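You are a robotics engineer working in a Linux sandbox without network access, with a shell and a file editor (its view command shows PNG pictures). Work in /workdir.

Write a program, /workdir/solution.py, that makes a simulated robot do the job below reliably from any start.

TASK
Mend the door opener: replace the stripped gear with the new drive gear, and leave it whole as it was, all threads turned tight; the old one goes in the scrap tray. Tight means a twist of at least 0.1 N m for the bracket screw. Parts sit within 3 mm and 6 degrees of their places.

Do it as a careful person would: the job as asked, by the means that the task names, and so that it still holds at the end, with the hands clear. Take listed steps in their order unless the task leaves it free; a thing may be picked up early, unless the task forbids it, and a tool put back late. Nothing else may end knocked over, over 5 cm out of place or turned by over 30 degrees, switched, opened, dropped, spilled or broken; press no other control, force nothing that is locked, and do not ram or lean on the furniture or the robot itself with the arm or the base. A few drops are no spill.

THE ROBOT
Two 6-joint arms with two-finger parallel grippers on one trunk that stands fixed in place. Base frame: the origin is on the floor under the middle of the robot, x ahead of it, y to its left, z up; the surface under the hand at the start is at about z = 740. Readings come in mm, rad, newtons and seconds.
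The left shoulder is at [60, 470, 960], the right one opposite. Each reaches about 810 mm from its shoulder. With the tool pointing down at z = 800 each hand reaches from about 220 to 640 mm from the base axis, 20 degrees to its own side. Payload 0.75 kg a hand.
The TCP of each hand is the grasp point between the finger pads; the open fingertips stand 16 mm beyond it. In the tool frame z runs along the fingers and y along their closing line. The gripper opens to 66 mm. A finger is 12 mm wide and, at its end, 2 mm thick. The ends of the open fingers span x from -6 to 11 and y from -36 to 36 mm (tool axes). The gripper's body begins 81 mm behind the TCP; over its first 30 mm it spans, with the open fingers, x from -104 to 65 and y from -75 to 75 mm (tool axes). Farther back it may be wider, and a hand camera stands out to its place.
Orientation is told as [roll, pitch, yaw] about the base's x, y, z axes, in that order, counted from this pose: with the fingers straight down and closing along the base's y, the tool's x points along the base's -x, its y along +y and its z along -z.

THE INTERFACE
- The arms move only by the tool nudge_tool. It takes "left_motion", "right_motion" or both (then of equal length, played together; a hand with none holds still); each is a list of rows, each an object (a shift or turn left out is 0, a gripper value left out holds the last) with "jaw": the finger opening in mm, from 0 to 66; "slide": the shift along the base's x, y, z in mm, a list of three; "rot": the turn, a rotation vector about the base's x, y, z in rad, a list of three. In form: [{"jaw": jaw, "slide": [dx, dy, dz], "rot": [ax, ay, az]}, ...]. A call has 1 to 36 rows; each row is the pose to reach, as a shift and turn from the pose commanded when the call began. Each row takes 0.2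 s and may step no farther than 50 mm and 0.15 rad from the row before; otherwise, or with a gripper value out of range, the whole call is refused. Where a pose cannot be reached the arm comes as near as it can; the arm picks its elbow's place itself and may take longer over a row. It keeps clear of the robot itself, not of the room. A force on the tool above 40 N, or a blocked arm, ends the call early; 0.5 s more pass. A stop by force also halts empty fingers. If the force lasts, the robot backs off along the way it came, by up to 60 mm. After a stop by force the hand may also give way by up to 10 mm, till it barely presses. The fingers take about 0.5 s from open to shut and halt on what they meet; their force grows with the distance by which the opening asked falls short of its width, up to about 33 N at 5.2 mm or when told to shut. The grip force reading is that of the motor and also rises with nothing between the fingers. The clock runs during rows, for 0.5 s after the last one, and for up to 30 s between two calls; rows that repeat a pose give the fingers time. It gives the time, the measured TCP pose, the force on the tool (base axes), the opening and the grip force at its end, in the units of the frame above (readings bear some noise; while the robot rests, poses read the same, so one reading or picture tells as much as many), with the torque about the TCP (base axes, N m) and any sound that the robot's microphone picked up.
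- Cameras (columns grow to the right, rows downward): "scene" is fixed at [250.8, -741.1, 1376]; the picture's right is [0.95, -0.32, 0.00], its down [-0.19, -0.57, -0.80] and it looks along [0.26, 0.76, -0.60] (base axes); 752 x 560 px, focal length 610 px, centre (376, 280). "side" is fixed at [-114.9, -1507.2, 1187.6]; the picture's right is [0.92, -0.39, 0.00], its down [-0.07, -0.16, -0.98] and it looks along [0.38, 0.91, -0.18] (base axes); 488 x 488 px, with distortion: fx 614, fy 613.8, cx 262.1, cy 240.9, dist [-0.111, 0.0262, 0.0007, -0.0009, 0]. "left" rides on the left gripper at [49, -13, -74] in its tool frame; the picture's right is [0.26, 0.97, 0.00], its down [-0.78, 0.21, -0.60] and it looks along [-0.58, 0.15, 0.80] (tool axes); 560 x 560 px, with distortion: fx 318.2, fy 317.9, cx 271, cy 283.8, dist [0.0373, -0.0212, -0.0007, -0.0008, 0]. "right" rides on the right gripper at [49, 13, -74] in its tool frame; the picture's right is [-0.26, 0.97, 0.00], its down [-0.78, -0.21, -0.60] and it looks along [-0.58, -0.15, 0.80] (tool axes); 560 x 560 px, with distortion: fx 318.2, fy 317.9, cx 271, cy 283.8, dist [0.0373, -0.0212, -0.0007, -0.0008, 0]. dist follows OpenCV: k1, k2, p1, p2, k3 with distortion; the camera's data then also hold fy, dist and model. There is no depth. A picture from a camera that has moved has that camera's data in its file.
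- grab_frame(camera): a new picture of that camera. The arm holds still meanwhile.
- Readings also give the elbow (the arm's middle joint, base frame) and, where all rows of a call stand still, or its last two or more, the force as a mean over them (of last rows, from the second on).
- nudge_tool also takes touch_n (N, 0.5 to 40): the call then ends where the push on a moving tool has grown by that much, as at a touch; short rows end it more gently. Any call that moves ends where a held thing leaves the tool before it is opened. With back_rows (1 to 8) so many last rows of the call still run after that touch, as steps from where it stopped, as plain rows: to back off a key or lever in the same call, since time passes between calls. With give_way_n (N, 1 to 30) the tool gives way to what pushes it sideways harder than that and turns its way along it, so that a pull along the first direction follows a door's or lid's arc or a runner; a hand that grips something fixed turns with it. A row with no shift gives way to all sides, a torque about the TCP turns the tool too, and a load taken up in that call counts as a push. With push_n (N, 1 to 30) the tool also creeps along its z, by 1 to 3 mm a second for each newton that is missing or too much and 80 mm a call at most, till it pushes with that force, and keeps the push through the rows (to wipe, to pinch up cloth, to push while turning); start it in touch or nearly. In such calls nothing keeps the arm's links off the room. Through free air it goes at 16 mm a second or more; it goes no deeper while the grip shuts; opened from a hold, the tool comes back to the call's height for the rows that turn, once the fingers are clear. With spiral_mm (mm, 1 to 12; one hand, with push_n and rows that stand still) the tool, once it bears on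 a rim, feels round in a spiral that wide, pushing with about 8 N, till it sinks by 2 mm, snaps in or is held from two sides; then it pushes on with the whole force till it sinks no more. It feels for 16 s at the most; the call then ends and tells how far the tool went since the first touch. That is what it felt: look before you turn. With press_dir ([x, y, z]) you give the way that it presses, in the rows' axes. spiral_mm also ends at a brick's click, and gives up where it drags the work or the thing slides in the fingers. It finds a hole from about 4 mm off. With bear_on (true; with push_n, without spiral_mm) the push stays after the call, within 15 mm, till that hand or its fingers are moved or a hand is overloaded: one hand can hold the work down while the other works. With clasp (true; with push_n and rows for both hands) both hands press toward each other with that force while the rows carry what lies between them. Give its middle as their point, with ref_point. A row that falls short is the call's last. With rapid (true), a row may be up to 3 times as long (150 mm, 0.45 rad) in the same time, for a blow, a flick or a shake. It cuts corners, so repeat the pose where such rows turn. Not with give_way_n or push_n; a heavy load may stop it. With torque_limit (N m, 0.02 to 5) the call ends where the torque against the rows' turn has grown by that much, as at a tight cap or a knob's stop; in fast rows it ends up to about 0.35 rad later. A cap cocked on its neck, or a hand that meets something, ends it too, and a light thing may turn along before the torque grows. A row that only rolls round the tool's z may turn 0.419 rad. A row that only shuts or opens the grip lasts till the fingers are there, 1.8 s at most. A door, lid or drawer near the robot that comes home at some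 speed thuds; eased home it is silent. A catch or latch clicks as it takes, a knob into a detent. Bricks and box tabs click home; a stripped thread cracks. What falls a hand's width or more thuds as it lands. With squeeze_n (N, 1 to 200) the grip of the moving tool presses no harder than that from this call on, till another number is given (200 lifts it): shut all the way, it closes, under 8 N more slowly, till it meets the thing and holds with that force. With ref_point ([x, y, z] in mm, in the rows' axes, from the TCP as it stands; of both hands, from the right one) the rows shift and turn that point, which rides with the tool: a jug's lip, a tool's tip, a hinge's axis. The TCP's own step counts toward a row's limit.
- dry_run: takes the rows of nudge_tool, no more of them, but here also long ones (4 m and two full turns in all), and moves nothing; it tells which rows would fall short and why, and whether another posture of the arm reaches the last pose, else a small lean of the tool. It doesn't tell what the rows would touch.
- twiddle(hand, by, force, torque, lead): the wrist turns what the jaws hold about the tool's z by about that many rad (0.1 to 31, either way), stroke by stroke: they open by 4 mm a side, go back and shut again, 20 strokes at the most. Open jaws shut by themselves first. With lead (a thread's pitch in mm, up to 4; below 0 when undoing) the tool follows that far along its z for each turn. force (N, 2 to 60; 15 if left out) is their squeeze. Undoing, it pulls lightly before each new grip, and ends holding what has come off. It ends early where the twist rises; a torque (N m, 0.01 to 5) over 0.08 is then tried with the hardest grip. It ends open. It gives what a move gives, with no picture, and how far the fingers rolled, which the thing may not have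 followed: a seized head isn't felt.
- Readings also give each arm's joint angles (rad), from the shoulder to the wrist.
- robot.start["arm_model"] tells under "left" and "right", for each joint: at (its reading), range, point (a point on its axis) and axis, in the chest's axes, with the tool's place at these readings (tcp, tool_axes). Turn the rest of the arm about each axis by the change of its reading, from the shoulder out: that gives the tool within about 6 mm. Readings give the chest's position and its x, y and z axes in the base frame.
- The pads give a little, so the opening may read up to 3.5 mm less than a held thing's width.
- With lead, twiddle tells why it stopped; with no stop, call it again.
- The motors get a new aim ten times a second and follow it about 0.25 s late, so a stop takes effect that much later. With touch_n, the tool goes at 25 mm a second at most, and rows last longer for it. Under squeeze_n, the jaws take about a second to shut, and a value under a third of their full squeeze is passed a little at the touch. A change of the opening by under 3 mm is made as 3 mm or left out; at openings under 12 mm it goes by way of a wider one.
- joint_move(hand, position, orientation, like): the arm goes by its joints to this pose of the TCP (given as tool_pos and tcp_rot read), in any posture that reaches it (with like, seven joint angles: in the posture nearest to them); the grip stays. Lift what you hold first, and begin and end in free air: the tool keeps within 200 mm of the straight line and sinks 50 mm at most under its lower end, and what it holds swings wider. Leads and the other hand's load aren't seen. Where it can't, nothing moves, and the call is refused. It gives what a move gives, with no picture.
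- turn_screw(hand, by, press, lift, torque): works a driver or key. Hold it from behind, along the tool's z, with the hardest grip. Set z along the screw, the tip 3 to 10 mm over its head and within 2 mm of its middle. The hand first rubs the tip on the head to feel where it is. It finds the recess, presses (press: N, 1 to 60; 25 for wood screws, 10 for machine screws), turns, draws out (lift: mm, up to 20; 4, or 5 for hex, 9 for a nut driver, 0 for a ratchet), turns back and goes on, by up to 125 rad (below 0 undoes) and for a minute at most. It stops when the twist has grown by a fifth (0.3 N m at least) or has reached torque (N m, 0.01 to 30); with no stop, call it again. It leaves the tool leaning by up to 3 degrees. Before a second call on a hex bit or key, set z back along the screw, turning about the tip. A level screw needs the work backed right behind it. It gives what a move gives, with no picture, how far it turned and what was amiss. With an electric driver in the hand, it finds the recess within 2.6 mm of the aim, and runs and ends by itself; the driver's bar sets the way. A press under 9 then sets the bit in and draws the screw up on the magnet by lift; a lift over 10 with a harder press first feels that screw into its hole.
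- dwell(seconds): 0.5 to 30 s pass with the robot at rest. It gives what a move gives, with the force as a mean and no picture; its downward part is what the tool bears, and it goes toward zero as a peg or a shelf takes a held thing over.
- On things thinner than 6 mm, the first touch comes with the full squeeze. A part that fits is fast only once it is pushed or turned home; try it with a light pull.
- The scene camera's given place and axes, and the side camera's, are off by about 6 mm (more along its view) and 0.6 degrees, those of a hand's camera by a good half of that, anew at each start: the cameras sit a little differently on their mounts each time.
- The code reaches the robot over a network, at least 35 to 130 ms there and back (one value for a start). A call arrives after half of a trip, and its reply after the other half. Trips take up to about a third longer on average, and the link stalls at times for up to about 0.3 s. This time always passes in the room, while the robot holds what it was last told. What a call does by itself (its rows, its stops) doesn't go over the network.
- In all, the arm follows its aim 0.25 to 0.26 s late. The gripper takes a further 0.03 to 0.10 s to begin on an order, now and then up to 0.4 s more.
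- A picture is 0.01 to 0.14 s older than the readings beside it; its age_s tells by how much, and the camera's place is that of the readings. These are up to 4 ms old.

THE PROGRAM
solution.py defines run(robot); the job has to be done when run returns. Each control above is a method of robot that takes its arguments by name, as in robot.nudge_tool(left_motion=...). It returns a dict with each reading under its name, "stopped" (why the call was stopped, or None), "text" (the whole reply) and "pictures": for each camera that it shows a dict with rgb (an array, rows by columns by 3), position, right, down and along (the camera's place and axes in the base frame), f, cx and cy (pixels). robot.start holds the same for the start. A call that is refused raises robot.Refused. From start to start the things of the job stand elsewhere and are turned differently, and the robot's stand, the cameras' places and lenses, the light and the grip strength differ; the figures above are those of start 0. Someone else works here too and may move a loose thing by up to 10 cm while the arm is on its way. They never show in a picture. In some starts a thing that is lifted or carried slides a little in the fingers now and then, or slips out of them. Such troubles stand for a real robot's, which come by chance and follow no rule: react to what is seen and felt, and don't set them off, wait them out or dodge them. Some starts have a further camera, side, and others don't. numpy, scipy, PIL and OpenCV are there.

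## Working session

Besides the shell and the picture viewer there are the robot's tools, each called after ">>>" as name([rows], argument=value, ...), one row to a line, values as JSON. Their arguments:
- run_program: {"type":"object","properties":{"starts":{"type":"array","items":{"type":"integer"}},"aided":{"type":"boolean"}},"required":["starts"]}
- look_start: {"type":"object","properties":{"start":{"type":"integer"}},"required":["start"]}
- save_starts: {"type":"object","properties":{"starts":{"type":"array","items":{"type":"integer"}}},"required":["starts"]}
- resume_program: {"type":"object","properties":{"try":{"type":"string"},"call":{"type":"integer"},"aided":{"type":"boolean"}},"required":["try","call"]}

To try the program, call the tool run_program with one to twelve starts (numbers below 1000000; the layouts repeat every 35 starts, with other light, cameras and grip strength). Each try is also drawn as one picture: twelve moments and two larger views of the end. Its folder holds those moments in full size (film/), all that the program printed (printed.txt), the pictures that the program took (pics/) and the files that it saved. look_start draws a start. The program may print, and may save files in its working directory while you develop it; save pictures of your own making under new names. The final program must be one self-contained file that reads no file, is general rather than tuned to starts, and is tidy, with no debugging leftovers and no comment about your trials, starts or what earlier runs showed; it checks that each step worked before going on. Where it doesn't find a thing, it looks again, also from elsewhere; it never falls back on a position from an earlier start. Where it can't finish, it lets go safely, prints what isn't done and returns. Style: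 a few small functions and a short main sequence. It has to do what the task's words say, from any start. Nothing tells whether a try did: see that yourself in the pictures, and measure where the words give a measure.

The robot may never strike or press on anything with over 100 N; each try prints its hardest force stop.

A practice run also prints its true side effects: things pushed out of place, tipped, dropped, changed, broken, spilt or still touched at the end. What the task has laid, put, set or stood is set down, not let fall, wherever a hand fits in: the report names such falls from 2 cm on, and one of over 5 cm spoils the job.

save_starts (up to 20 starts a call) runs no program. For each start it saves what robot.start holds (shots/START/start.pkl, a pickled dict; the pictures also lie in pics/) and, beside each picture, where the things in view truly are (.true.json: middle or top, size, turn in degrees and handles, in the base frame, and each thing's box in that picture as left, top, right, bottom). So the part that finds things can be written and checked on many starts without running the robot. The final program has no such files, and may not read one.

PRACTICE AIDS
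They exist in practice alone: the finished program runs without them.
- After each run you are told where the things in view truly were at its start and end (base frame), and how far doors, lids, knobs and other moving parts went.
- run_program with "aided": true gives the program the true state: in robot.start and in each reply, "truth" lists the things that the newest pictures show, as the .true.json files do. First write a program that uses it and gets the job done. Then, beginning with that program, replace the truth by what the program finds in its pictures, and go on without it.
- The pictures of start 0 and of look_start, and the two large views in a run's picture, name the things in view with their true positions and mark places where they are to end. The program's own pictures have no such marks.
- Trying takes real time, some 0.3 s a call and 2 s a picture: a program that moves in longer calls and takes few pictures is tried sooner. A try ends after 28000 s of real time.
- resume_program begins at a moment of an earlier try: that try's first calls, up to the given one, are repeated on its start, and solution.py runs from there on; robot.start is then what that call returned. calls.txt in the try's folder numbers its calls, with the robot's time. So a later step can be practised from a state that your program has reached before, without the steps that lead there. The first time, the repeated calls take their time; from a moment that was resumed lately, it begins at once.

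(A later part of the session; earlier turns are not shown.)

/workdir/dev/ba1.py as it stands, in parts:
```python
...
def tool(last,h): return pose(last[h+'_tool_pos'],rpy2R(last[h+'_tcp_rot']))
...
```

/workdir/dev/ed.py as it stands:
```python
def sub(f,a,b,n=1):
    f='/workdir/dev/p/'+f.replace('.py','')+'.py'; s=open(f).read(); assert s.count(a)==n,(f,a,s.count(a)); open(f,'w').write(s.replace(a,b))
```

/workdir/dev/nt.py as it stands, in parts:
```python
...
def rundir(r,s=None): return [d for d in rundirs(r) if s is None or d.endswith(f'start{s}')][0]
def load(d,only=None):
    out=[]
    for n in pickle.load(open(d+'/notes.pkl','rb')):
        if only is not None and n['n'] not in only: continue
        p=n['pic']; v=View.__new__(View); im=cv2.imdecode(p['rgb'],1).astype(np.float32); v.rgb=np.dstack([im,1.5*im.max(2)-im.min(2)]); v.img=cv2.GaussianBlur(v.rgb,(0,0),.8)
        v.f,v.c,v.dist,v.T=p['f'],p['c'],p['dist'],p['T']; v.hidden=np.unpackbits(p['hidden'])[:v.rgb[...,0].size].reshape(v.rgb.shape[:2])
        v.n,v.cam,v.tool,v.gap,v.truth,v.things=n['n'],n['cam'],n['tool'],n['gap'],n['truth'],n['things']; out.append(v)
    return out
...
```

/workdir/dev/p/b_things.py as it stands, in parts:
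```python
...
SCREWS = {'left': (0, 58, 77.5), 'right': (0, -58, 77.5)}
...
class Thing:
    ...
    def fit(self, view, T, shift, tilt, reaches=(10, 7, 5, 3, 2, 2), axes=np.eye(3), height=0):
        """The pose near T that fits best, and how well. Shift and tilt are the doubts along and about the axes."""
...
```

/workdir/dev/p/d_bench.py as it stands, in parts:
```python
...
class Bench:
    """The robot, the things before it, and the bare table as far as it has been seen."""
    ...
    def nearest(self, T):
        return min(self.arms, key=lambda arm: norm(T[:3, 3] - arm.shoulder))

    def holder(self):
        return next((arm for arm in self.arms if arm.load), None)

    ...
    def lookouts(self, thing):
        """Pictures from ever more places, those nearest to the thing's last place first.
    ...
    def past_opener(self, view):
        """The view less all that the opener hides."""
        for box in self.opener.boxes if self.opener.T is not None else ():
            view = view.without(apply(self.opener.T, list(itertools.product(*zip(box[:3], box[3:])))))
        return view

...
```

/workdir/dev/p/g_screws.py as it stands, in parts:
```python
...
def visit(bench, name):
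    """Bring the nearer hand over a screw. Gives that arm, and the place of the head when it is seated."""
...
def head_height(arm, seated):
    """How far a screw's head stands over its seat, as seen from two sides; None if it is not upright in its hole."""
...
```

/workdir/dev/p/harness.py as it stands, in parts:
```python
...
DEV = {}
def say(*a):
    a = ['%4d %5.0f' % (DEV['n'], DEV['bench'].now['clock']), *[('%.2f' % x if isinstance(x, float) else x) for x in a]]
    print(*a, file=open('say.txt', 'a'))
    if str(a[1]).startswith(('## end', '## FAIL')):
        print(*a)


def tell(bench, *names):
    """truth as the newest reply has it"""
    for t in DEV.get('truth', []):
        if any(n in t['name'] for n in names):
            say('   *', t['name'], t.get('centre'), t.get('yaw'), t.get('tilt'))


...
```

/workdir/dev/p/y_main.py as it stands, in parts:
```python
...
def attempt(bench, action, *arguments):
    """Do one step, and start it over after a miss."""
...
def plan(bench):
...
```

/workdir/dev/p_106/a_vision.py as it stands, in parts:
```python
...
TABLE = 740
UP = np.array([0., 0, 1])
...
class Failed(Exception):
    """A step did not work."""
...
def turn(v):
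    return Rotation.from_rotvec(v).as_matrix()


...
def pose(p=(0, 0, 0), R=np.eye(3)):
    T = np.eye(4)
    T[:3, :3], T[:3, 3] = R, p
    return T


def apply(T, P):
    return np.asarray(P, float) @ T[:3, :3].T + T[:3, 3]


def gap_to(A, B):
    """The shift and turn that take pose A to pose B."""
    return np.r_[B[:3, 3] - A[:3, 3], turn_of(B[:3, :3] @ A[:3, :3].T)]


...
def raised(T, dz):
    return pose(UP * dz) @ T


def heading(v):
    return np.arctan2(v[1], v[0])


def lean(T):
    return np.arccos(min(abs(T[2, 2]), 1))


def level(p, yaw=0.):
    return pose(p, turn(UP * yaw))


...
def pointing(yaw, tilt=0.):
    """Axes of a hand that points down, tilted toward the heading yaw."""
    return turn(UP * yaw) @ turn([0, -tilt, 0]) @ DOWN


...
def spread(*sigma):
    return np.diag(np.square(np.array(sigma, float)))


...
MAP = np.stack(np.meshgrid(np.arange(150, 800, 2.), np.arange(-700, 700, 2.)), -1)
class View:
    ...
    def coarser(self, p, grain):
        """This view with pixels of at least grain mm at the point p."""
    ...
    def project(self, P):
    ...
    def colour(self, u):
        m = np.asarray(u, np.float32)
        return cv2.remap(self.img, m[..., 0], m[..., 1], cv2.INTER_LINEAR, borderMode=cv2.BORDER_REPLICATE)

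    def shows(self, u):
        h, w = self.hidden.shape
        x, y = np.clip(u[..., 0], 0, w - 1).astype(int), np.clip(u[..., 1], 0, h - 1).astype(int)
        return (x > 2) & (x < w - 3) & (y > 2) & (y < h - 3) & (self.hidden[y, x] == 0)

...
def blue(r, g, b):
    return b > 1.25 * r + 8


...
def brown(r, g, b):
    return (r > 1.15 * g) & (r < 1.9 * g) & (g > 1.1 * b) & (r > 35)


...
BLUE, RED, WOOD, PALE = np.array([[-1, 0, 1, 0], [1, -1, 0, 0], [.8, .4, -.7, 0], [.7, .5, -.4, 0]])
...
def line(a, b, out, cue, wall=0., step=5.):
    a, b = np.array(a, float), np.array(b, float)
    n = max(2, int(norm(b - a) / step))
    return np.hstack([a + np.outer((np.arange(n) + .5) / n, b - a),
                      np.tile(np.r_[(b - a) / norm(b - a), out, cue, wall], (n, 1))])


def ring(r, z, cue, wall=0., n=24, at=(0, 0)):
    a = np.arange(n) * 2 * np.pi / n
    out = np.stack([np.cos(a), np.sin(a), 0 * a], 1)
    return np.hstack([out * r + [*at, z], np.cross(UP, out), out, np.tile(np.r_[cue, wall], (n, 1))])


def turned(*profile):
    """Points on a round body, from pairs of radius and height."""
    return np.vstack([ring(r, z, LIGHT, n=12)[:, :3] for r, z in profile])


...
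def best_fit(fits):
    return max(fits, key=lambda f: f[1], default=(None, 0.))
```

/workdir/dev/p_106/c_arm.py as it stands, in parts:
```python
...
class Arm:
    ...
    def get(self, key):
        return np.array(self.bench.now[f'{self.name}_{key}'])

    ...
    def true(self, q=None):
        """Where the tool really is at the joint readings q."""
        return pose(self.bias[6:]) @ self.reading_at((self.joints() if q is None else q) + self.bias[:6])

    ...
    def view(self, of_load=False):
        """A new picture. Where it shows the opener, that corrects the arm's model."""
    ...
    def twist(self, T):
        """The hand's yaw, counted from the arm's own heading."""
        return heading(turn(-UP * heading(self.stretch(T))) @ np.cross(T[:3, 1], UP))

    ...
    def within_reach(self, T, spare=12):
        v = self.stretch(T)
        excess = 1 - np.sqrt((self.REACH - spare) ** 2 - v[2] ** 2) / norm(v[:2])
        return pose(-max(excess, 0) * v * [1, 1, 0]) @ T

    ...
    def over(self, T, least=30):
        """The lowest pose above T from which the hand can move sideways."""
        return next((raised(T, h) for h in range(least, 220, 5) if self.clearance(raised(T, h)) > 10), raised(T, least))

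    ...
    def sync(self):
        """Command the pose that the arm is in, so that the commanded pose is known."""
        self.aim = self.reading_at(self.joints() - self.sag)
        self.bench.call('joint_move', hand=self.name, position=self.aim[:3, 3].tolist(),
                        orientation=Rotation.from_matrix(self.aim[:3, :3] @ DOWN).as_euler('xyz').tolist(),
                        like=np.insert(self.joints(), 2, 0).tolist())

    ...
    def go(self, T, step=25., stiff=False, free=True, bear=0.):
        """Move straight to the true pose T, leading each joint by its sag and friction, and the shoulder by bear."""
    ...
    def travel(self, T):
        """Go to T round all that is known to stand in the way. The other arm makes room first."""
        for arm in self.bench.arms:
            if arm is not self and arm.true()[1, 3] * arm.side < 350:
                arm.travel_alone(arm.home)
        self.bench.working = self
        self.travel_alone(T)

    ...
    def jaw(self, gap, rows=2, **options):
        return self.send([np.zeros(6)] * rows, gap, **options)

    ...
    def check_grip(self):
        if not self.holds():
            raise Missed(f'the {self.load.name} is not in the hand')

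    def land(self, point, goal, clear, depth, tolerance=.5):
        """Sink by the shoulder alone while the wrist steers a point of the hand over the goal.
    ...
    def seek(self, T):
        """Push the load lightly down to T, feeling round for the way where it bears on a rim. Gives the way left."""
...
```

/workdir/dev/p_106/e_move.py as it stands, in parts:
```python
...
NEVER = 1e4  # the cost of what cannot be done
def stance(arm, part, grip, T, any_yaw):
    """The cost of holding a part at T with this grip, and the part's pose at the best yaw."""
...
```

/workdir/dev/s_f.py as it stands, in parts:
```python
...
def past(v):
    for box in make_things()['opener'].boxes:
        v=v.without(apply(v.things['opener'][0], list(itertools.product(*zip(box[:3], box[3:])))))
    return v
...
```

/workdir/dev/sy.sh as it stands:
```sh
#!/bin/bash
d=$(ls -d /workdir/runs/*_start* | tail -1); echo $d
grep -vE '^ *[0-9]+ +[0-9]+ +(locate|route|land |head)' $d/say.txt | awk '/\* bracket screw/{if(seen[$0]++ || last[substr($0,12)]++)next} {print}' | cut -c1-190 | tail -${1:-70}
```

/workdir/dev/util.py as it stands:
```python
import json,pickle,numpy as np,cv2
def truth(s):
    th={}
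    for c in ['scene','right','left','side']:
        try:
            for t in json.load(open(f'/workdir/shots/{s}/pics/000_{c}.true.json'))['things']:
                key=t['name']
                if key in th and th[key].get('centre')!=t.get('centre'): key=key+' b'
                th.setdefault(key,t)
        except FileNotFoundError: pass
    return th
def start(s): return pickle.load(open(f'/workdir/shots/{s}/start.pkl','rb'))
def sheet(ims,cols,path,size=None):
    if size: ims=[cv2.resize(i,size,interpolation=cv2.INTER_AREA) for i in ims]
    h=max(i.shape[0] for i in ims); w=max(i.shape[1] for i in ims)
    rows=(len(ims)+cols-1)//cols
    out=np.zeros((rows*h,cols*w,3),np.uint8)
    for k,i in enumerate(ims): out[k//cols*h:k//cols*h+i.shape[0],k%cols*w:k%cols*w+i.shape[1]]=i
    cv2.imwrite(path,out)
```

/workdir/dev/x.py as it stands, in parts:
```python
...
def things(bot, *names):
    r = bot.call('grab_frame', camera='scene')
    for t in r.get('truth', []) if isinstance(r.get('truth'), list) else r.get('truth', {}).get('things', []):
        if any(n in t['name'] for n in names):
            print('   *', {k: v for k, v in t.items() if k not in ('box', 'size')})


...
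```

```bash
cd /workdir/dev; cat > s_g.py <<'E'
from s_f import *
def shape(yaw):
    x, y = np.moveaxis(np.dstack(np.meshgrid(*2 * [np.arange(-14.75, 15, .5)])) @ turn(UP * yaw)[:2, :2], -1, 0)
    mask = np.float32((abs(x) < 9) & (abs(y) < np.where(x > 4.5, 5.5, 3)))
    return cv2.resize(cv2.GaussianBlur(mask, (0, 0), 1.5), (15, 15), interpolation=cv2.INTER_AREA)
yaws=np.arange(24)*np.pi/12; shapes=[shape(a) for a in yaws]
def sp(view,mode):
    r,g,b=view.plan(TABLE+4)
    around=cv2.medianBlur(b.astype(np.uint8),19)
    near=norm(MAP-view.T[:2,3],axis=2)<220
    if mode==0: odd=np.clip(b/(around+3.)-1.05,0,.4)
    if mode==1: odd=np.clip(b/(around+3.)-1.05,0,.4)*(b<1.15*r)
    if mode==2: odd=np.clip(b/(around+3.)-1.05,0,.7)*(b<1.15*r)
    odd=np.float32(odd*near)
    S=np.array([cv2.matchTemplate(odd,s,cv2.TM_CCOEFF_NORMED) for s in shapes]); best=S.max(0)*(cv2.blur(odd,(5,5))[7:-7,7:-7]>.12)
    return sorted([(best[i,j],np.r_[MAP[i+7,j+7],TABLE+4],yaws[S[:,i,j].argmax()]) for i,j in np.argwhere((best==cv2.dilate(best,np.ones((9,9))))&(best>.5))],key=lambda o:-o[0])
if __name__=='__main__':
  sets=[('c',load('d118b')[:6])]+[('f',[v for v in load('d118') if v.cam!='scene' and v.n>530][:16])]
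  for r,s,k in ((114,209,6),(114,206,6),(114,201,6),(114,200,6),(80,370,4)):
    sets.append((s,[v for v in load(rundir(r,s))[-12:] if v.cam!='scene' and v.truth and v.tool[2,3]>915][-k:]))
  for s,V in sets:
    for v in V:
        tr=[np.array(t['centre'],float) for t in v.truth if t['name']=='bracket screw' and t.get('tilt',0)>70 and t['centre'][2]<750]
        print(s,v.n,round(v.tool[2,3]),sum(bool(past(v).shows(v.project(t))) for t in tr),end=' ')
        for mode in (0,1,2):
            o=sp(past(v),mode)
            print('|',' '.join(f"{g*100:.0f}{'T(%.0f)'%np.degrees(a) if any(norm((p-t)[:2])<30 for t in tr) else 'f'}" for g,p,a in o[:3]),end=' ')
        print()
E
python3 s_g.py
```

```text
c 612 789 1 | 87T(15) 82f 80f | 87T(15) 82f 80f | 87T(15) 83f 80f 
c 647 842 2 | 87T(0) 87T(345) 80f | 87T(0) 87T(345) 80f | 85T(0) 84T(345) 80f 
c 1109 841 2 | 87T(0) 86T(0) 80f | 87T(0) 86T(0) 79f | 84T(0) 83T(0) 79f 
c 1316 842 2 | 90T(0) 87T(0) 80f | 90T(0) 87T(0) 80f | 87T(0) 86T(0) 80f 
c 1515 789 1 | 91T(15) 85f 80f | 91T(15) 85f 80f | 91T(15) 80f 79f 
c 1558 842 2 | 93T(0) 87T(0) 81f | 93T(0) 87T(0) 79f | 89T(0) 83T(0) 79f 
f 533 884 0 | 78f 77f 76f | 78f 77f 76f | 82f 78f 77f 
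f 539 802 0 | 75f 73f 73f | 75f 73f 73f | 75f 74f 73f 
f 544 1055 1 | 88f 86f 84f | 88f 86f 84f | 88f 88f 85f 
f 548 784 0 | 72f 68f 68f | 72f 68f 68f | 72f 68f 68f 
f 558 826 0 | 82f 75f 75f | 82f 75f 75f | 80f 76f 75f 
f 562 1051 0 | 76f 76f 76f | 76f 76f 76f | 84f 76f 76f 
f 566 787 0 | 75f 74f 68f | 75f 74f 68f | 75f 74f 68f 
f 572 789 0 | 81f 74f 73f | 81f 74f 73f | 79f 76f 72f 
f 575 1046 1 | 81f 77f 76f | 77f 76f 73f | 78f 74f 73f 
f 579 788 0 | 78f 76f 69f | 78f 76f 69f | 78f 76f 70f 
f 587 887 0 | 80f 75f 71f | 80f 75f 71f | 80f 74f 70f 
f 590 1047 0 | 78f 68f | 78f 68f | 77f 64f 
f 594 787 0 | 75f 73f 66f | 75f 73f 66f | 74f 73f 67f 
f 601 877 0 | 80f 72f 72f | 80f 72f 72f | 79f 74f 72f 
f 607 1047 1 | 89T(15) 83f 83f | 89T(15) 83f 83f | 86T(15) 84f 84f 
f 612 789 1 | 87T(15) 82f 80f | 87T(15) 82f 80f | 87T(15) 83f 80f 
209 544 1028 1 | 84f 83T(0) 79f | 83T(0) 79f 73f | 80T(0) 77f 72f 
209 547 928 1 | 85f 85f 84f | 85f 85f 84f | 85f 85f 82f 
209 550 930 1 | 85T(0) 85f 83f | 85T(0) 83f 81f | 85T(0) 84f 81f 
209 553 933 1 | 85T(0) 82f 82f | 85T(0) 82f 82f | 83T(0) 81f 81f 
209 556 929 0 | 80f 78f 75f | 80f 78f 75f | 80f 78f 75f 
209 559 928 1 | 85T(0) 78f 75f | 85T(0) 78f 75f | 82T(0) 78f 77f 
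206 507 1027 1 | 86f 74f 71f | 74f 73f 71f | 72f 72f 67f 
206 510 927 2 | 93T(15) 91T(15) 86f | 93T(15) 91T(15) 86f | 92T(15) 88T(15) 86f 
206 513 931 2 | 88T(15) 86T(0) 84f | 88T(15) 86T(0) 83f | 85T(15) 84T(0) 83f 
206 516 933 2 | 83T(15) 81f 80T(0) | 83T(15) 80T(0) 80f | 81f 81f 80f 
206 519 928 0 | 82f 79f 78f | 82f 79f 78f | 82f 78f 78f 
206 522 927 1 | 80f 77f 72f | 80f 77f 72f | 80f 77f 72f 
201 698 1025 1 | 86f 81T(195) 75T(285) | 81T(195) 73f 73f | 82T(195) 73f 71f 
201 701 927 0 | 88f 83f 80f | 88f 83f 80f | 88f 82f 82f 
201 704 929 1 | 86f 85T(210) 82f | 85T(210) 82f 81f | 84T(210) 82f 81f 
201 707 933 0 | 84f 82f 79f | 82f 79f 77f | 81f 81f 78f 
201 710 926 0 | 82f 82f 80f | 82f 82f 80f | 82f 82f 80f 
201 713 928 1 | 84f 81T(300) 76T(210) | 81T(300) 76T(210) 75f | 80T(300) 77T(210) 74f 
200 541 1022 0 | 85f 84f 77f | 85f 84f 77f | 86f 84f 75f 
200 544 932 1 | 85f 81f 80f | 85f 81f 80f | 86f 81f 80f 
200 547 923 0 | 82f 80f 77f | 82f 80f 77f | 82f 80f 77f 
200 550 923 0 | 76f 75f 73f | 76f 75f 73f | 78f 75f 72f 
200 553 925 0 | 77f 76f 72f | 77f 76f 72f | 79f 77f 75f 
200 556 931 0 | 83f 82f 80f | 83f 82f 80f | 85f 82f 81f 
370 625 1028 1 | 83f 79f 78f | 83f 79f 78f | 84f 83f 81f 
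370 647 1028 1 | 84f 81f 78f | 84f 81f 78f | 85f 83f 82f 
```

```bash
cd /workdir/dev; python3 - <<'E'
s=open('s_g.py').read()
s=s.replace("around=cv2.medianBlur(b.astype(np.uint8),19)","around=cv2.medianBlur(b.astype(np.uint8),19); wide=cv2.medianBlur(b.astype(np.uint8),41)")
s=s.replace("if mode==0: odd=np.clip(b/(around+3.)-1.05,0,.4)","if mode==0: odd=np.clip(b/(wide+3.)-1.05,0,.4)")
s=s.replace("if mode==1: odd=np.clip(b/(around+3.)-1.05,0,.4)*(b<1.15*r)","if mode==1: odd=np.clip(b/(around+3.)-1.05,0,.4)*(cv2.blur(np.float32(brown(r,g,b)&(b<1.3*np.median(b[brown(r,g,b)]))),(19,19))>.65)")
s=s.replace("if mode==2: odd=np.clip(b/(around+3.)-1.05,0,.7)*(b<1.15*r)","if mode==2: odd=np.clip(b/(cv2.erode(around,np.ones((15,15)))+3.)-1.15,0,.4)")
open('s_g.py','w').write(s)
E
python3 s_g.py
```

```text
c 612 789 1 | 82T(15) 76f 70f | 87T(15) 54f | 81T(15) 64f 57f 
c 647 842 2 | 88T(0) 80T(345) 76f | 87T(0) 87T(345) 73f | 86T(345) 73f 58f 
c 1109 841 2 | 86T(0) 82T(345) 77f | 87T(0) 86T(0) 75f | 85T(0) 75f 62f 
c 1316 842 2 | 90T(0) 85T(0) 75f | 90T(0) 87T(0) 73f | 87T(0) 74f 61f 
c 1515 789 1 | 89T(15) 76f 75f | 91T(15) 58f | 89T(15) 63f 57f 
c 1558 842 2 | 93T(0) 78f 77f | 93T(0) 87T(0) 77f | 85T(345) 77f 61f 
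f 533 884 0 | 68f 67f 64f | 76f | 64f 63f 54f 
f 539 802 0 | 76f 67f 58f | 75f | 74f 60f 59f 
f 544 1055 1 | 76f 73f 73f | 83f 83f 82f | 83f 77f 64f 
f 548 784 0 | 68f 66f 65f | 66f 60f | 63f 54f 54f 
f 558 826 0 | 74f 73f 70f | 75f 75f | 70f 63f 60f 
f 562 1051 0 | 73f 65f 65f |  | 53f 51f 
f 566 787 0 | 70f 65f 64f | 65f 60f | 64f 55f 54f 
f 572 789 0 | 76f 70f 68f | 78f 72f 64f | 59f 55f 53f 
f 575 1046 1 | 85f 80f 76f | 76f 75f 67f | 71f 65f 63f 
f 579 788 0 | 70f 68f 68f |  | 60f 58f 58f 
f 587 887 0 | 75f 72f 67f | 75f 69f 64f | 70f 68f 60f 
f 590 1047 0 | 79f 69f 61f |  | 60f 54f 50f 
f 594 787 0 | 72f 69f 69f |  | 57f 57f 56f 
f 601 877 0 | 69f 69f 66f | 66f 61f | 67f 58f 56f 
f 607 1047 1 | 88T(15) 74f 70f | 89T(15) 83f 74f | 87T(15) 81f 78f 
f 612 789 1 | 82T(15) 76f 70f | 87T(15) 54f | 81T(15) 64f 57f 
209 544 1028 1 | 84f 81T(0) 80f | 83T(0) 73f 70f | 66f 65f 58f 
209 547 928 1 | 82f 76f 74f | 85f 73f 60f | 72f 68f 63f 
209 550 930 1 | 87f 85T(0) 81f | 85T(0) 85f 81f | 77f 77f 75f 
209 553 933 1 | 85T(0) 83f 75f | 85T(0) 82f 69f | 83f 75f 65f 
209 556 929 0 | 80f 71f 69f | 64f | 69f 63f 62f 
209 559 928 1 | 86T(0) 73f 70f | 85T(0) 77f 73f | 66f 62f 60f 
206 507 1027 1 | 83f 75f 71f | 81f 75f 69f | 77f 69f 67f 
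206 510 927 2 | 91T(15) 90T(15) 78f | 93T(15) 91T(15) 81f | 92T(15) 90T(15) 77f 
206 513 931 2 | 87T(15) 86T(0) 85f | 88T(15) 86T(0) 84f | 90T(15) 86T(0) 82f 
206 516 933 2 | 84f 82T(0) 79T(0) | 81f 80T(0) 79T(90) | 82f 81T(0) 79f 
206 519 928 0 | 74f 70f 68f | 63f | 68f 65f 56f 
206 522 927 1 | 73f 64T(90) 61T(135) | 84f 70f 68f | 68f 65f 62f 
201 698 1025 1 | 86f 74f 71f | 84f 78f 76f | 68f 68f 63f 
201 701 927 0 | 76f 71f 70f | 88f 77f 62f | 77f 76f 68f 
201 704 929 1 | 86f 85T(210) 85f | 87T(210) 86f 82f | 81f 75f 74f 
201 707 933 0 | 86f 75f 72f | 84f 74f 71f | 85f 72f 65f 
201 710 926 0 | 74f 74f 69f | 65f | 69f 67f 64f 
201 713 928 1 | 84f 73f 71f | 86T(210) 84f 70f | 68f 64f 60f 
200 541 1022 0 | 85f 83f 73f | 84f 78f 75f | 79f 79f 69f 
200 544 932 1 | 89f 81f 76f | 81f 73f 70f | 86f 86f 71f 
200 547 923 0 | 81f 71f 69f | 82f 78f 72f | 66f 61f 61f 
200 550 923 0 | 77f 70f 69f | 73f 72f 63f | 66f 66f 66f 
200 553 925 0 | 76f 66f 63f | 69f | 68f 66f 63f 
200 556 931 0 | 80f 73f 67f |  | 71f 64f 58f 
370 625 1028 1 | 84T(330) 70f 67f | 78f 74f 73T(330) | 72f 70f 69f 
370 647 1028 1 | 84T(330) 71f 69T(195) | 76f 73T(330) 70f | 71f 70f 68f 
```

```bash
cd /workdir/dev; cat > p/g_tipped.py <<'E'
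# ---------------------------------------------------------------- a screw that has fallen over
# A screw's frame has its origin at the tip, and z toward the head.

NIP, NECK, STEEPEST = np.array([3.8, 0, 13]), UP * 15.7, .7


def tipped(p, yaw, slope, length=0):
    """The pose of a screw that leans toward the heading yaw, with p that far up its axis."""
    return level(p, yaw) @ pose(R=turn([0, slope, 0])) @ pose(-UP * length)


def fit_screw(view, T):
    """The pose near T that fits a screw on the bracket best, and how well."""
    eye, axes = apply(inv(T), view.T[:3, 3]), np.kron(np.eye(2), turn(UP * heading(T[:, 2])))
    head = ring(5.4, 18, -BLUE, 4.5, 20) if eye[2] > NECK[2] else ring(5.4, 13.5, -BLUE, -4.5, 20)
    sides = [line((0, s * r, low), (0, s * r, high), (0, s, 0), -BLUE, step=1.2)
             for s in (-1, 1) for r, low, high in ((3, 1, 12), (5.4, 13.5, 18))]
    T, good, _ = fit(view.coarser(T[:3, 3], .6), np.vstack([head, *sides]), T @ level((0, 0, 0), heading(eye)),
                     apply(T, NECK), axes @ spread(3, 3, .5, .001, .04, .3) @ axes.T, reaches=(5, 4, 3, 2, 2))
    return tipped(T[:3, 3], heading(T[:, 2]), lean(T)), good


def glints(view, near, radius):
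    """Poses, and their merits, of bright spots on the table that have the shape of a lying screw."""
    def shape(yaw):
        x, y = np.moveaxis(np.dstack(np.meshgrid(*2 * [np.arange(-14.75, 15, .5)])) @ turn(UP * yaw)[:2, :2], -1, 0)
        mask = np.float32((abs(x) < 9) & (abs(y) < np.where(x > 4.5, 5.5, 3)))
        return cv2.resize(cv2.GaussianBlur(mask, (0, 0), 1.5), (15, 15), interpolation=cv2.INTER_AREA)

    light, yaws, cells = view.plan(TABLE + 4)[2], np.arange(24) * np.pi / 12, MAP[7:-7, 7:-7]
    bright = np.float32(np.clip(light / (cv2.medianBlur(np.uint8(light), 41) + 3.) - 1.05, 0, .4))
    scores = np.array([cv2.matchTemplate(bright, shape(yaw), cv2.TM_CCOEFF_NORMED) for yaw in yaws])
    best = scores.max(0) * (cv2.blur(bright, (5, 5))[7:-7, 7:-7] > .12) * (norm(cells - near[:2, 3], axis=2) < radius)
    return [(tipped([*cells[i, j], TABLE + 4], yaws[scores[:, i, j].argmax()], 1.36, 9), best[i, j])
            for i, j in np.argwhere((best == cv2.dilate(best, np.ones((9, 9)))) & (best > .7))]


def close_look(bench, p):
    arm = bench.nearest(pose(p))
    arm.jaw(50, 1)
    arm.travel(arm.within_reach(arm.over(pose(p, pointing(heading(p - arm.shoulder))), 50)))
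    return arm.view()


def find_screw(bench, hole):
    """The pose of a screw that is in this hole or lies on the table, if there is one. Nothing is tried twice."""
    view, tried = close_look(bench, hole), bench.screw.tried
    T, good = best_fit(fit_screw(view, tipped(hole, yaw, slope, length)) for yaw in np.arange(12) * np.pi / 6
                       for slope, length in ((0, 7), (.7, 4), (1.15, 1.5)))
    say('at hole', apply(T, NECK) - hole, np.degrees([heading(T[:, 2]), lean(T)]), good); tell(bench, 'bracket screw')  #D
    if good > .58:
        return T
    for view in bench.lookouts(bench.screw):
        for guess, good in glints(bench.past_opener(view), view.T, 220):
            if good > .8 and all(norm((guess - T)[:3, 3]) > 15 for T in tried):
                tried.append(guess)
                T, merit = best_fit(glints(close_look(bench, guess[:3, 3]), guess, 30))
                say('closer', guess[:3, 3], good, None if T is None else (apply(T, NECK), np.degrees(heading(T[:, 2]))), merit); tell(bench, 'bracket screw')  #D
                if merit > .8:
                    return T


def nip(side, angle):
    """The hand's pose in the frame of a screw whose head it pinches at that angle to the shank."""
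    return pose(NECK, pointing(np.pi * (side < 0), side * angle)) @ pose(-NIP)


def take_screw(bench, T, hole):
    """Pinch the head so that the screw can be brought to the hole as nearly upright as may be."""
    screw, ways = bench.screw, []
    for arm, side, angle in itertools.product(bench.arms, (1, -1), lean(T) - np.arange(0, .5, .1)):
        upright = nip(side, min(angle, STEEPEST))
        cost, end = stance(arm, screw, upright, level(hole), True)
        cost += stance(arm, screw, nip(side, angle), T, False)[0] + 120 * max(angle - STEEPEST, 0)
        ways.append((cost, arm, nip(side, angle), end @ upright))
    cost, arm, screw.grip, screw.hand = min(ways, key=first)
    say('screw trip', cost, arm.name, 'angle', np.degrees(lean(screw.grip)), 'tilts', np.degrees([lean(T @ screw.grip), lean(screw.hand)]), 'twists', arm.twist(T @ screw.grip), arm.twist(screw.hand))  #D
    if cost >= NEVER:
        raise Failed('a screw has fallen out of reach')
    arm.jaw(24, 1)
    arm.travel(raised(T @ screw.grip, 30))
    view = arm.view()
    T, good = best_fit([(T, .5), *(glints(view, T, 22) if T[2, 3] < TABLE + 9 else [fit_screw(view, T)])])
    say('screw', apply(T, NECK), np.degrees([heading(T[:, 2]), lean(T)]), good); tell(bench, 'bracket screw')  #D
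    arm.go(raised(T @ screw.grip, 14))
    arm.land(NIP, apply(T, NECK), 7, 1, .8)
    arm.jaw(0, 3, squeeze_n=200)
    say('pinched', gap_to(T @ screw.grip, arm.true())[:3], np.degrees(gap_to(T @ screw.grip, arm.true())[3:]), arm.get('finger_gap'), arm.get('ft_force'))  #D
    arm.load, screw.held = screw, inv(arm.true()) @ T
    screw.held[1, 3] = 0
    arm.go(raised(arm.true(), 25), 8, free=False)
    arm.check_grip()


def stand_screw(bench, name):
    """Pick up a fallen screw and feel its tip into the hole."""
    hole = apply(bench.opener.T, SCREWS[name]) - UP * 2
    if not bench.holder():
        T = find_screw(bench, hole)
        if T is None or lean(T) < .3:
            return
        take_screw(bench, T, hole)
    arm, tip = bench.holder(), bench.screw.held[:3, 3]
    hand = pose(hole - apply(bench.screw.hand, tip)) @ bench.screw.hand
    arm.travel(raised(hand, 16))
    arm.view()
    tell(bench, 'bracket screw')  #D
    arm.land(tip, hole, 3, 5)
    arm.view(of_load=True); tell(bench, 'bracket screw')  #D
    arm.seek(raised(hand, -8))
    arm.jaw(21)
    arm.load = None
    arm.go(raised(arm.true(), 25), free=False)
    arm.view(); tell(bench, 'bracket screw')  #D
E
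cat > e_.py <<'E'
from ed import sub
sub('b_things', "steel, (0, 0, 0), width=10.8),", "steel, (0, 0, 0), width=10.8, tried=[]),")
E
python3 e_.py; cat > x_stand.py <<'E'
def extra(bench):
    for arm in bench.arms:
        arm.sync()
    start = DEV['n']
    plain = Bench.picture
    def picture(self, camera):
        if DEV['n'] > start + 420:
            raise Failed('long enough')
        return plain(self, camera)
    Bench.picture = picture
    for name in ('right', 'left'):
        for k in range(3):
            height = head_height(*visit(bench, name))
            say('## height', name, height)
            if height is not None:
                break
            attempt(bench, stand_screw, name)
E
python3 mp.py from=114:206:9 last=9 x=x_stand; rm ../runs/118_start206/notes.pkl
```

```text
resume 114_start206 call 500
```

>>> resume_program(try="114_start206", call=500, aided=true)

```text
start 206: the program ran to its end; ended at 1073 s after 170 calls; force stops 0; side effects: opn cap on the floor; picture: runs/119_start206/film.png
truly, at the start (base frame, mm): new drive gear middle [530.0, 378.0, 755.0], turned 179.0 degrees; bearing bracket middle [400.0, 10.0, 818.0], turned -90.0 degrees; chain sprocket middle [400.0, 10.0, 833.0], turned -90.0 degrees; bracket screw middle [400.0, 68.0, 811.0], turned -90.0 degrees; bracket screw middle [400.0, -48.0, 811.0], turned -90.0 degrees; shaft cap middle [400.0, 10.0, 851.0], turned -90.0 degrees; stripped gear middle [400.0, 10.0, 789.0], turned -90.0 degrees; scrap tray inside top [429.0, -247.0, 744.0], turned -2.0 degrees; cross screwdriver middle [320.0, -327.0, 848.0], turned -99.0 degrees; screw block middle [307.0, -265.0, 775.0], turned -81.0 degrees; scrap tray middle [429.0, -247.0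, 754.0], turned -92.0 degrees
truly, at the end (base frame, mm): new drive gear middle [400.0, 10.0, 789.0], turned 99.0 degrees; bearing bracket middle [400.0, 10.0, 810.0], turned -89.0 degrees; chain sprocket middle [273.0, 147.0, 748.0], turned -94.0 degrees; bracket screw middle [229.0, 116.0, 744.0], turned 90.0 degrees; bracket screw middle [271.0, -12.0, 744.0], turned 148.0 degrees; stripped gear middle [430.0, -238.0, 759.0], turned -135.0 degrees; scrap tray inside top [429.0, -247.0, 744.0], turned -2.0 degrees; scrap tray middle [429.0, -247.0, 754.0], turned -92.0 degrees; screw block middle [307.0, -265.0, 775.0], turned -81.0 degrees; cross screwdriver middle [320.0, -327.0, 848.0], turned -99.0 degrees; leaflet middle [784.0, 52.0, 873.0], turned -94.0 degrees
 500   836 ## end 9 cpu 0.52
Trying again: the screw is not in the hand.
Trying again: the screw is not in the hand.
Trying again: the screw is not in the hand.
Trying again: the screw is not in the hand.
Trying again: the screw is not in the hand.
Trying again: the screw is not in the hand.
<run_path>.Failed: the screw is not in the hand
 670  1073 ## FAILED in 9
```

```bash
cd /workdir/dev; ./sy.sh 60
```

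```text
/workdir/runs/119_start206
 561   914     landed [-0.7  -1.11  1.56] [-0.8 -1.2  1.7] 3
 562   915 pinched [ 0.12 -0.03  1.46] [-0.39  0.03  0.02] 0.0 [-0.5 -0.6  1.9]
 563   918 MISSED the screw is not in the hand
 573   932 at hole [-3.56 -6.12  8.95] [-116.52   40.08] 0.67
 573   932 screw trip 41.45 right angle 22.90 tilts [17.19 22.9 ] twists 0.25 1.25
 577   938 screw [394.63 -62.38 824.43] [-121.07   40.41] 0.57
 582   944     landed [-0.98  0.34  1.85] [0.  0.4 2.5] 3
 583   946 pinched [-1.7   0.84  0.85] [-0.46  0.54  0.21] 0.0 [0.5 0.5 2.4]
 584   948 MISSED the screw is not in the hand
 594   962 at hole [-3.45 -5.85  8.95] [-116.31   40.08] 0.61
 594   962 screw trip 41.45 right angle 22.89 tilts [17.19 22.89] twists 0.26 1.25
 598   968 screw [394.48 -62.3  824.43] [-122.94   40.37] 0.52
 603   975     landed [-0.69 -0.72  0.14] [-1.  -0.9  2.2] 3
 604   977 pinched [-0.04 -0.94 -0.65] [-0.43  0.04 -0.02] 0.0 [-2.3 -3.3  1. ]
 605   979 MISSED the screw is not in the hand
 615   994 at hole [-3.42 -6.06  8.96] [-115.76   40.1 ] 0.61
 615   994 screw trip 41.49 right angle 22.91 tilts [17.19 22.91] twists 0.27 1.25
 619   999 screw [394.53 -62.32 824.43] [-121.34   40.34] 0.53
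 625  1007     landed [-0.37 -0.16  0.27] [1.2 0.5 2.8] 4
 626  1008 pinched [-0.02 -1.39 -1.8 ] [-0.99  0.48 -0.01] 0.0 [-2.4 -3.7  1.5]
 627  1010 MISSED the screw is not in the hand
 637  1026 at hole [-3.48 -5.82  8.96] [-116.21   40.11] 0.67
 637  1026 screw trip 41.49 right angle 22.93 tilts [17.19 22.93] twists 0.26 1.25
 641  1031 screw [394.57 -62.22 824.43] [-122.05   40.36] 0.60
 645  1036     landed [-1.02  0.15  0.08] [-1.7 -1.5  1.5] 2
 646  1038 pinched [-1.04  0.13 -0.22] [-0.41  0.27  0.01] 0.0 [-0.4  0.7  1.6]
 647  1040 MISSED the screw is not in the hand
 657  1055 at hole [-3.56 -5.69  8.96] [-116.73   40.1 ] 0.67
 657  1055 screw trip 41.45 right angle 22.91 tilts [17.19 22.91] twists 0.25 1.25
 661  1061 screw [394.48 -62.43 824.44] [-122.1    40.49] 0.57
 668  1070     landed [-1.36  0.15 -1.01] [-1.3 -2.2  0.9] 5
 669  1071 pinched [-1.36  0.23 -1.2 ] [-0.64  0.25  0.36] 0.0 [-2.3 -2.3  0.8]
 670  1073 MISSED the screw is not in the hand
 670  1073 Traceback (most recent call last):
  File "solution.py", line 1710, in attempt
    return action(bench, *arguments)
  File "solution.py", line 1437, in stand_screw
    take_screw(bench, T, hole)
    ~~~~~~~~~~^^^^^^^^^^^^^^^^
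  File "solution.py", line 1427, in take_screw
    arm.check_grip()
    ~~~~~~~~~~~~~~^^
  File "solution.py", line 731, in check_grip
    raise Missed(f'the {self.load.name} is not in the hand')
<run_path>.Missed: the screw is not in the hand

The above exception was the direct cause of the following exception:

Traceback (most recent call last):
  File "solution.py", line 1873, in run
    extra(bench)
    ~~~~~^^^^^^^
  File "solution.py", line 1764, in extra
    attempt(bench, stand_screw, name)
    ~~~~~~~^^^^^^^^^^^^^^^^^^^^^^^^^^
  File "solution.py", line 1714, in attempt
    raise Failed(trouble) from trouble
<run_path>.Failed: the screw is not in the hand

 670  1073 ## FAILED in 9
```

```bash
cd /workdir/dev; cat > s_h.py <<'E'
from nt import *
import re
ims=[]
def go(v,name,tag):
    hole=apply(v.things['opener'][0],SCREWS[name])-UP*2
    F=[fit_screw(v, tipped(hole, yaw, slope, length)) for yaw in np.arange(12)*np.pi/6 for slope, length in ((0, 7), (.7, 4), (1.15, 1.5))]
    def share(T):
        c=v.colour(v.project(apply(T,turned((3.5,17),(1,17),(1,11)))[None]))[0]
        return 1-blue(*c.T[:3]).mean()
    T0,g0=best_fit(F); T,g=best_fit((T,g*share(T)) for T,g in F)
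    t=[t for t in v.truth if t['name']=='bracket screw' and norm((np.array(t['centre'])-hole)[:2])<35]
    print(tag,name,'plain',round(g0,2),np.degrees([heading(T0[:,2]),lean(T0)]).round(),'share',round(g,2),np.degrees([heading(T[:,2]),lean(T)]).round(),(apply(T,NECK)-hole).round(),'truth',[(t['centre'],t['tilt']) for t in t])
for r in (116,117,119):
    d=rundir(r); V=load(d)
    for l in open(d+'/say.txt'):
        if 'at hole' in l:
            v=[v for v in V if v.n==int(l.split()[0])][0]
            go(v,min(SCREWS,key=lambda k:norm(apply(v.things['opener'][0],SCREWS[k])-v.tool[:3,3])),(r,v.n))
    if r!=116:
      for v in V:
        for name in SCREWS:
            if v.cam!='scene' and norm(apply(v.things['opener'][0],SCREWS[name])+UP*35-v.tool[:3,3])<16 and v.gap>28 and v.n%2: go(v,name,('hh',r,v.n))
for r,s in ((114,210),(114,209),(80,369),(114,207)):
    for v in load(rundir(r,s))[-14:]:
        for name in SCREWS:
            if v.cam!='scene' and norm(apply(v.things['opener'][0],SCREWS[name])+UP*60-v.tool[:3,3])<100: go(v,name,(s,v.n))
E
python3 s_h.py | cut -c1-170
```

```text
(116, 562) right plain 0.66 [-6. 40.] share 0.66 [-6. 40.] [ 8. -1.  9.] truth [([456.0, -198.0, 819.0], 66)]
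(116, 629) right plain 0.83 [33. 66.] share 0.83 [33. 66.] [9. 6. 6.] truth [([455.0, -195.0, 819.0], 65)]
(116, 698) right plain 0.69 [-166.   66.] share 0.69 [-166.   66.] [-11.  -3.   6.] truth [([445.0, -199.0, 819.0], 67)]
(116, 782) left plain 0.7 [-178.   66.] share 0.7 [-178.   66.] [-11.  -0.   6.] truth [([444.0, -82.0, 819.0], 66)]
(117, 562) right plain 0.73 [-5. 40.] share 0.73 [-5. 40.] [ 8. -1.  9.] truth [([456.0, -198.0, 819.0], 66)]
(117, 644) left plain 0.66 [-177.   66.] share 0.66 [-177.   66.] [-12.  -1.   6.] truth [([444.0, -82.0, 819.0], 66)]
('hh', 117, 543) right plain 0.68 [-24.  40.] share 0.68 [-24.  40.] [ 9. -3.  9.] truth [([456.0, -198.0, 819.0], 66)]
('hh', 117, 549) right plain 0.87 [-6. 66.] share 0.87 [-6. 66.] [11. -1.  6.] truth [([456.0, -198.0, 819.0], 66)]
('hh', 117, 555) right plain 0.69 [-5. 66.] share 0.69 [-5. 66.] [11. -1.  6.] truth [([456.0, -198.0, 819.0], 66)]
('hh', 117, 607) right plain 0.42 [-0.  0.] share 0.42 [-0.  0.] [-0.  1.  9.] truth [([450.0, -198.0, 817.0], 0)]
('hh', 117, 623) left plain 0.76 [-176.   66.] share 0.76 [-176.   66.] [-13.  -1.   6.] truth [([444.0, -82.0, 819.0], 66)]
('hh', 117, 629) left plain 0.72 [-177.   66.] share 0.72 [-177.   66.] [-11.  -1.   6.] truth [([444.0, -82.0, 819.0], 66)]
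('hh', 117, 635) left plain 0.72 [-176.   66.] share 0.72 [-176.   66.] [-13.  -1.   6.] truth [([444.0, -82.0, 819.0], 66)]
('hh', 117, 691) left plain 0.42 [180.   0.] share 0.42 [180.   0.] [-0.  0.  9.] truth [([450.0, -82.0, 817.0], 0)]
(119, 531) right plain 0.63 [-116.   40.] share 0.24 [-116.   40.] [-2. -5.  9.] truth []
(119, 552) right plain 0.65 [-116.   40.] share 0.27 [-116.   40.] [-3. -6.  9.] truth []
(119, 573) right plain 0.67 [-117.   40.] share 0.22 [-117.   40.] [-4. -6.  9.] truth []
(119, 594) right plain 0.61 [-116.   40.] share 0.26 [-116.   40.] [-3. -6.  9.] truth []
(119, 615) right plain 0.61 [-116.   40.] share 0.24 [-116.   40.] [-3. -6.  9.] truth []
(119, 637) right plain 0.67 [-116.   40.] share 0.24 [-116.   40.] [-3. -6.  9.] truth []
(119, 657) right plain 0.67 [-117.   40.] share 0.28 [-117.   40.] [-4. -6.  9.] truth []
('hh', 119, 507) right plain 0.58 [-120.   40.] share 0.19 [-120.   40.] [-2. -5.  9.] truth []
('hh', 119, 515) right plain 0.62 [-92.  65.] share 0.42 [-92.  65.] [ -0. -15.   6.] truth []
('hh', 119, 521) right plain 0.66 [-100.   40.] share 0.22 [-100.   40.] [-1. -8.  9.] truth []
('hh', 119, 527) right plain 0.52 [-121.   40.] share 0.19 [-121.   40.] [-3. -5.  9.] truth []
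(210, 470) left plain 0.34 [-116.   40.] share 0.34 [-116.   40.] [-5. -7.  9.] truth [([450.0, 18.0, 872.0], 0)]
(210, 470) right plain 0.35 [37. 66.] share 0.28 [ 7. 66.] [14.  0.  6.] truth [([449.0, -98.0, 873.0], 0)]
(210, 475) right plain 0.0 [0. 0.] share 0.0 [0. 0.] [0. 0. 9.] truth []
(210, 478) left plain 0.39 [0. 0.] share 0.39 [0. 0.] [-3.  1.  9.] truth [([449.0, 19.0, 875.0], 0)]
(210, 478) right plain 0.51 [23. 40.] share 0.51 [23. 40.] [7. 2. 9.] truth [([449.0, -97.0, 875.0], 0)]
(210, 496) left plain 0.4 [180.   0.] share 0.36 [180.   0.] [-1.  2.  9.] truth [([450.0, 18.0, 817.0], 0)]
(210, 496) right plain 0.75 [ 4. 40.] share 0.75 [ 4. 40.] [6. 1. 9.] truth [([453.0, -97.0, 819.0], 45)]
(210, 516) right plain 0.84 [ 3. 66.] share 0.84 [ 3. 66.] [9. 1. 6.] truth [([453.0, -97.0, 819.0], 45)]
(210, 519) right plain 0.72 [10. 40.] share 0.72 [10. 40.] [7. 2. 9.] truth [([453.0, -97.0, 819.0], 45)]
(209, 516) left plain 0.15 [-0. 66.] share 0.0 [0. 0.] [ 0. -0.  9.] truth []
(209, 516) right plain 0.15 [-0. 66.] share 0.0 [0. 0.] [ 0. -0.  9.] truth []
(209, 519) right plain 0.08 [119.  66.] share 0.08 [119.  66.] [-6. 10.  6.] truth []
(209, 522) left plain 0.19 [ 0. 66.] share 0.0 [0. 0.] [0. 0. 9.] truth []
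(209, 522) right plain 0.15 [29. 66.] share 0.0 [0. 0.] [0. 0. 9.] truth []
(209, 537) left plain 0.53 [-180.    0.] share 0.25 [91. 66.] [ 0. 14.  6.] truth []
(209, 537) right plain 0.36 [91. 40.] share 0.2 [-90.  66.] [ -0. -15.   6.] truth []
(209, 556) left plain 0.4 [120.  40.] share 0.15 [120.  40.] [-2.  5.  9.] truth []
(209, 559) left plain 0.48 [-147.   40.] share 0.19 [92. 66.] [ 0. 14.  6.] truth []
(209, 559) right plain 0.0 [0. 0.] share 0.0 [0. 0.] [0. 0. 9.] truth []
(369, 575) right plain 0.61 [-6. 40.] share 0.61 [-6. 40.] [ 4. -1.  9.] truth [([453.0, 1.0, 817.0], 35)]
(369, 578) right plain 0.59 [-21.  40.] share 0.59 [-21.  40.] [ 6. -4.  9.] truth [([453.0, 1.0, 817.0], 35)]
(369, 585) right plain 0.64 [-0. 66.] share 0.64 [-0. 66.] [10. -1.  6.] truth [([453.0, 1.0, 817.0], 35)]
(369, 590) right plain 0.47 [-54.  40.] share 0.46 [-22.  40.] [ 7. -4.  9.] truth [([453.0, 1.0, 817.0], 35)]
(369, 593) right plain 0.66 [-4. 40.] share 0.66 [-4. 40.] [6. 0. 9.] truth [([453.0, 1.0, 817.0], 35)]
(369, 596) right plain 0.68 [-0.  0.] share 0.68 [-0.  0.] [ 2. -1.  9.] truth [([453.0, 1.0, 817.0], 35)]
(369, 599) right plain 0.58 [-6. 40.] share 0.55 [-18.  40.] [ 8. -3.  9.] truth [([453.0, 1.0, 817.0], 35)]
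(369, 606) right plain 0.58 [-23.  40.] share 0.58 [-23.  40.] [ 6. -3.  9.] truth [([453.0, 1.0, 817.0], 35)]
(369, 611) right plain 0.6 [-21.  40.] share 0.6 [-21.  40.] [ 7. -4.  9.] truth [([453.0, 1.0, 817.0], 35)]
(369, 614) right plain 0.64 [-4. 40.] share 0.64 [-4. 40.] [ 6. -0.  9.] truth [([453.0, 1.0, 817.0], 35)]
(369, 617) right plain 0.45 [0. 0.] share 0.43 [0. 0.] [ 0. -0.  9.] truth [([453.0, 1.0, 817.0], 35)]
(369, 620) right plain 0.54 [-22.  40.] share 0.54 [-22.  40.] [ 6. -4.  9.] truth [([453.0, 1.0, 817.0], 35)]
(207, 524) left plain 0.33 [23. 40.] share 0.33 [23. 40.] [6. 3. 9.] truth [([450.0, 116.0, 873.0], 1)]
(207, 524) right plain 0.36 [124.  40.] share 0.36 [124.  40.] [-4.  6.  9.] truth [([449.0, 0.0, 872.0], 1)]
(207, 527) left plain 0.05 [59. 40.] share 0.05 [59. 40.] [3. 7. 9.] truth []
(207, 527) right plain 0.0 [0. 0.] share 0.0 [0. 0.] [0. 0. 9.] truth []
(207, 530) left plain 0.33 [ 4. 40.] share 0.33 [ 4. 40.] [8. 1. 9.] truth [([450.0, 116.0, 875.0], 0)]
(207, 530) right plain 0.37 [-0.  0.] share 0.37 [-0.  0.] [-2.  0.  9.] truth [([448.0, -1.0, 874.0], 0)]
(207, 548) left plain 0.58 [179.   0.] share 0.58 [179.   0.] [-0.  1.  9.] truth [([450.0, 118.0, 817.0], 0)]
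(207, 548) right plain 0.47 [0. 0.] share 0.47 [0. 0.] [-0. -2.  9.] truth [([450.0, 2.0, 817.0], 0)]
(207, 568) left plain 0.71 [179.   0.] share 0.71 [179.   0.] [-0.  1.  9.] truth [([450.0, 118.0, 817.0], 0)]
(207, 571) left plain 0.66 [180.   1.] share 0.66 [180.   1.] [-1. -0.  9.] truth [([450.0, 118.0, 817.0], 0)]
(207, 571) right plain 0.0 [0. 0.] share 0.0 [0. 0.] [0. 0. 9.] truth [([450.0, 2.0, 817.0], 0)]
```

```bash
cd /workdir/dev; cat > e_.py <<'E'
from ed import sub
sub('g_tipped', """    return tipped(T[:3, 3], heading(T[:, 2]), lean(T)), good
""", """    r, g, b, _ = view.colour(view.project(apply(T, turned((3.5, 17), (1, 17), (1, 11)))[None])).T
    return tipped(T[:3, 3], heading(T[:, 2]), lean(T)), good * (1 - blue(r, g, b).mean())
""")
sub('g_tipped', "if good > .58:", "if good > .45:")
E
python3 e_.py; python3 mp.py from=114:206:9 last=9 x=x_stand
```

```text
resume 114_start206 call 500
```

>>> resume_program(try="114_start206", call=500, aided=true)

```text
start 206: the program ran to its end; ended at 1425 s after 423 calls; force stops 0; side effects: opn cap on the floor; picture: runs/120_start206/film.png
truly, at the start (base frame, mm): new drive gear middle [530.0, 378.0, 755.0], turned 179.0 degrees; bearing bracket middle [400.0, 10.0, 818.0], turned -90.0 degrees; chain sprocket middle [400.0, 10.0, 833.0], turned -90.0 degrees; bracket screw middle [400.0, 68.0, 811.0], turned -90.0 degrees; bracket screw middle [400.0, -48.0, 811.0], turned -90.0 degrees; shaft cap middle [400.0, 10.0, 851.0], turned -90.0 degrees; stripped gear middle [400.0, 10.0, 789.0], turned -90.0 degrees; scrap tray inside top [429.0, -247.0, 744.0], turned -2.0 degrees; cross screwdriver middle [320.0, -327.0, 848.0], turned -99.0 degrees; screw block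 middle [307.0, -265.0, 775.0], turned -81.0 degrees; scrap tray middle [429.0, -247.0, 754.0], turned -92.0 degrees
truly, at the end (base frame, mm): new drive gear middle [400.0, 10.0, 789.0], turned 98.0 degrees; bearing bracket middle [400.0, 10.0, 810.0], turned -91.0 degrees; chain sprocket middle [273.0, 147.0, 748.0], turned -94.0 degrees; bracket screw middle [400.0, 68.0, 817.0], turned -11.0 degrees; bracket screw middle [400.0, -48.0, 817.0], turned -153.0 degrees; stripped gear middle [430.0, -238.0, 759.0], turned -135.0 degrees; scrap tray inside top [429.0, -247.0, 744.0], turned -2.0 degrees; cross screwdriver middle [320.0, -327.0, 848.0], turned -99.0 degrees; screw block middle [307.0, -265.0, 775.0], turned -81.0 degrees; scrap tray middle [429.0, -247.0, 754.0], turned -92.0 degrees; leaflet middle [784.0, 52.0, 873.0], turned -94.0 degrees
 500   836 ## end 9 cpu 0.39
Trying again: the screw is not in the hand.
<run_path>.Failed: long enough
 923  1424 ## FAILED in 9
```

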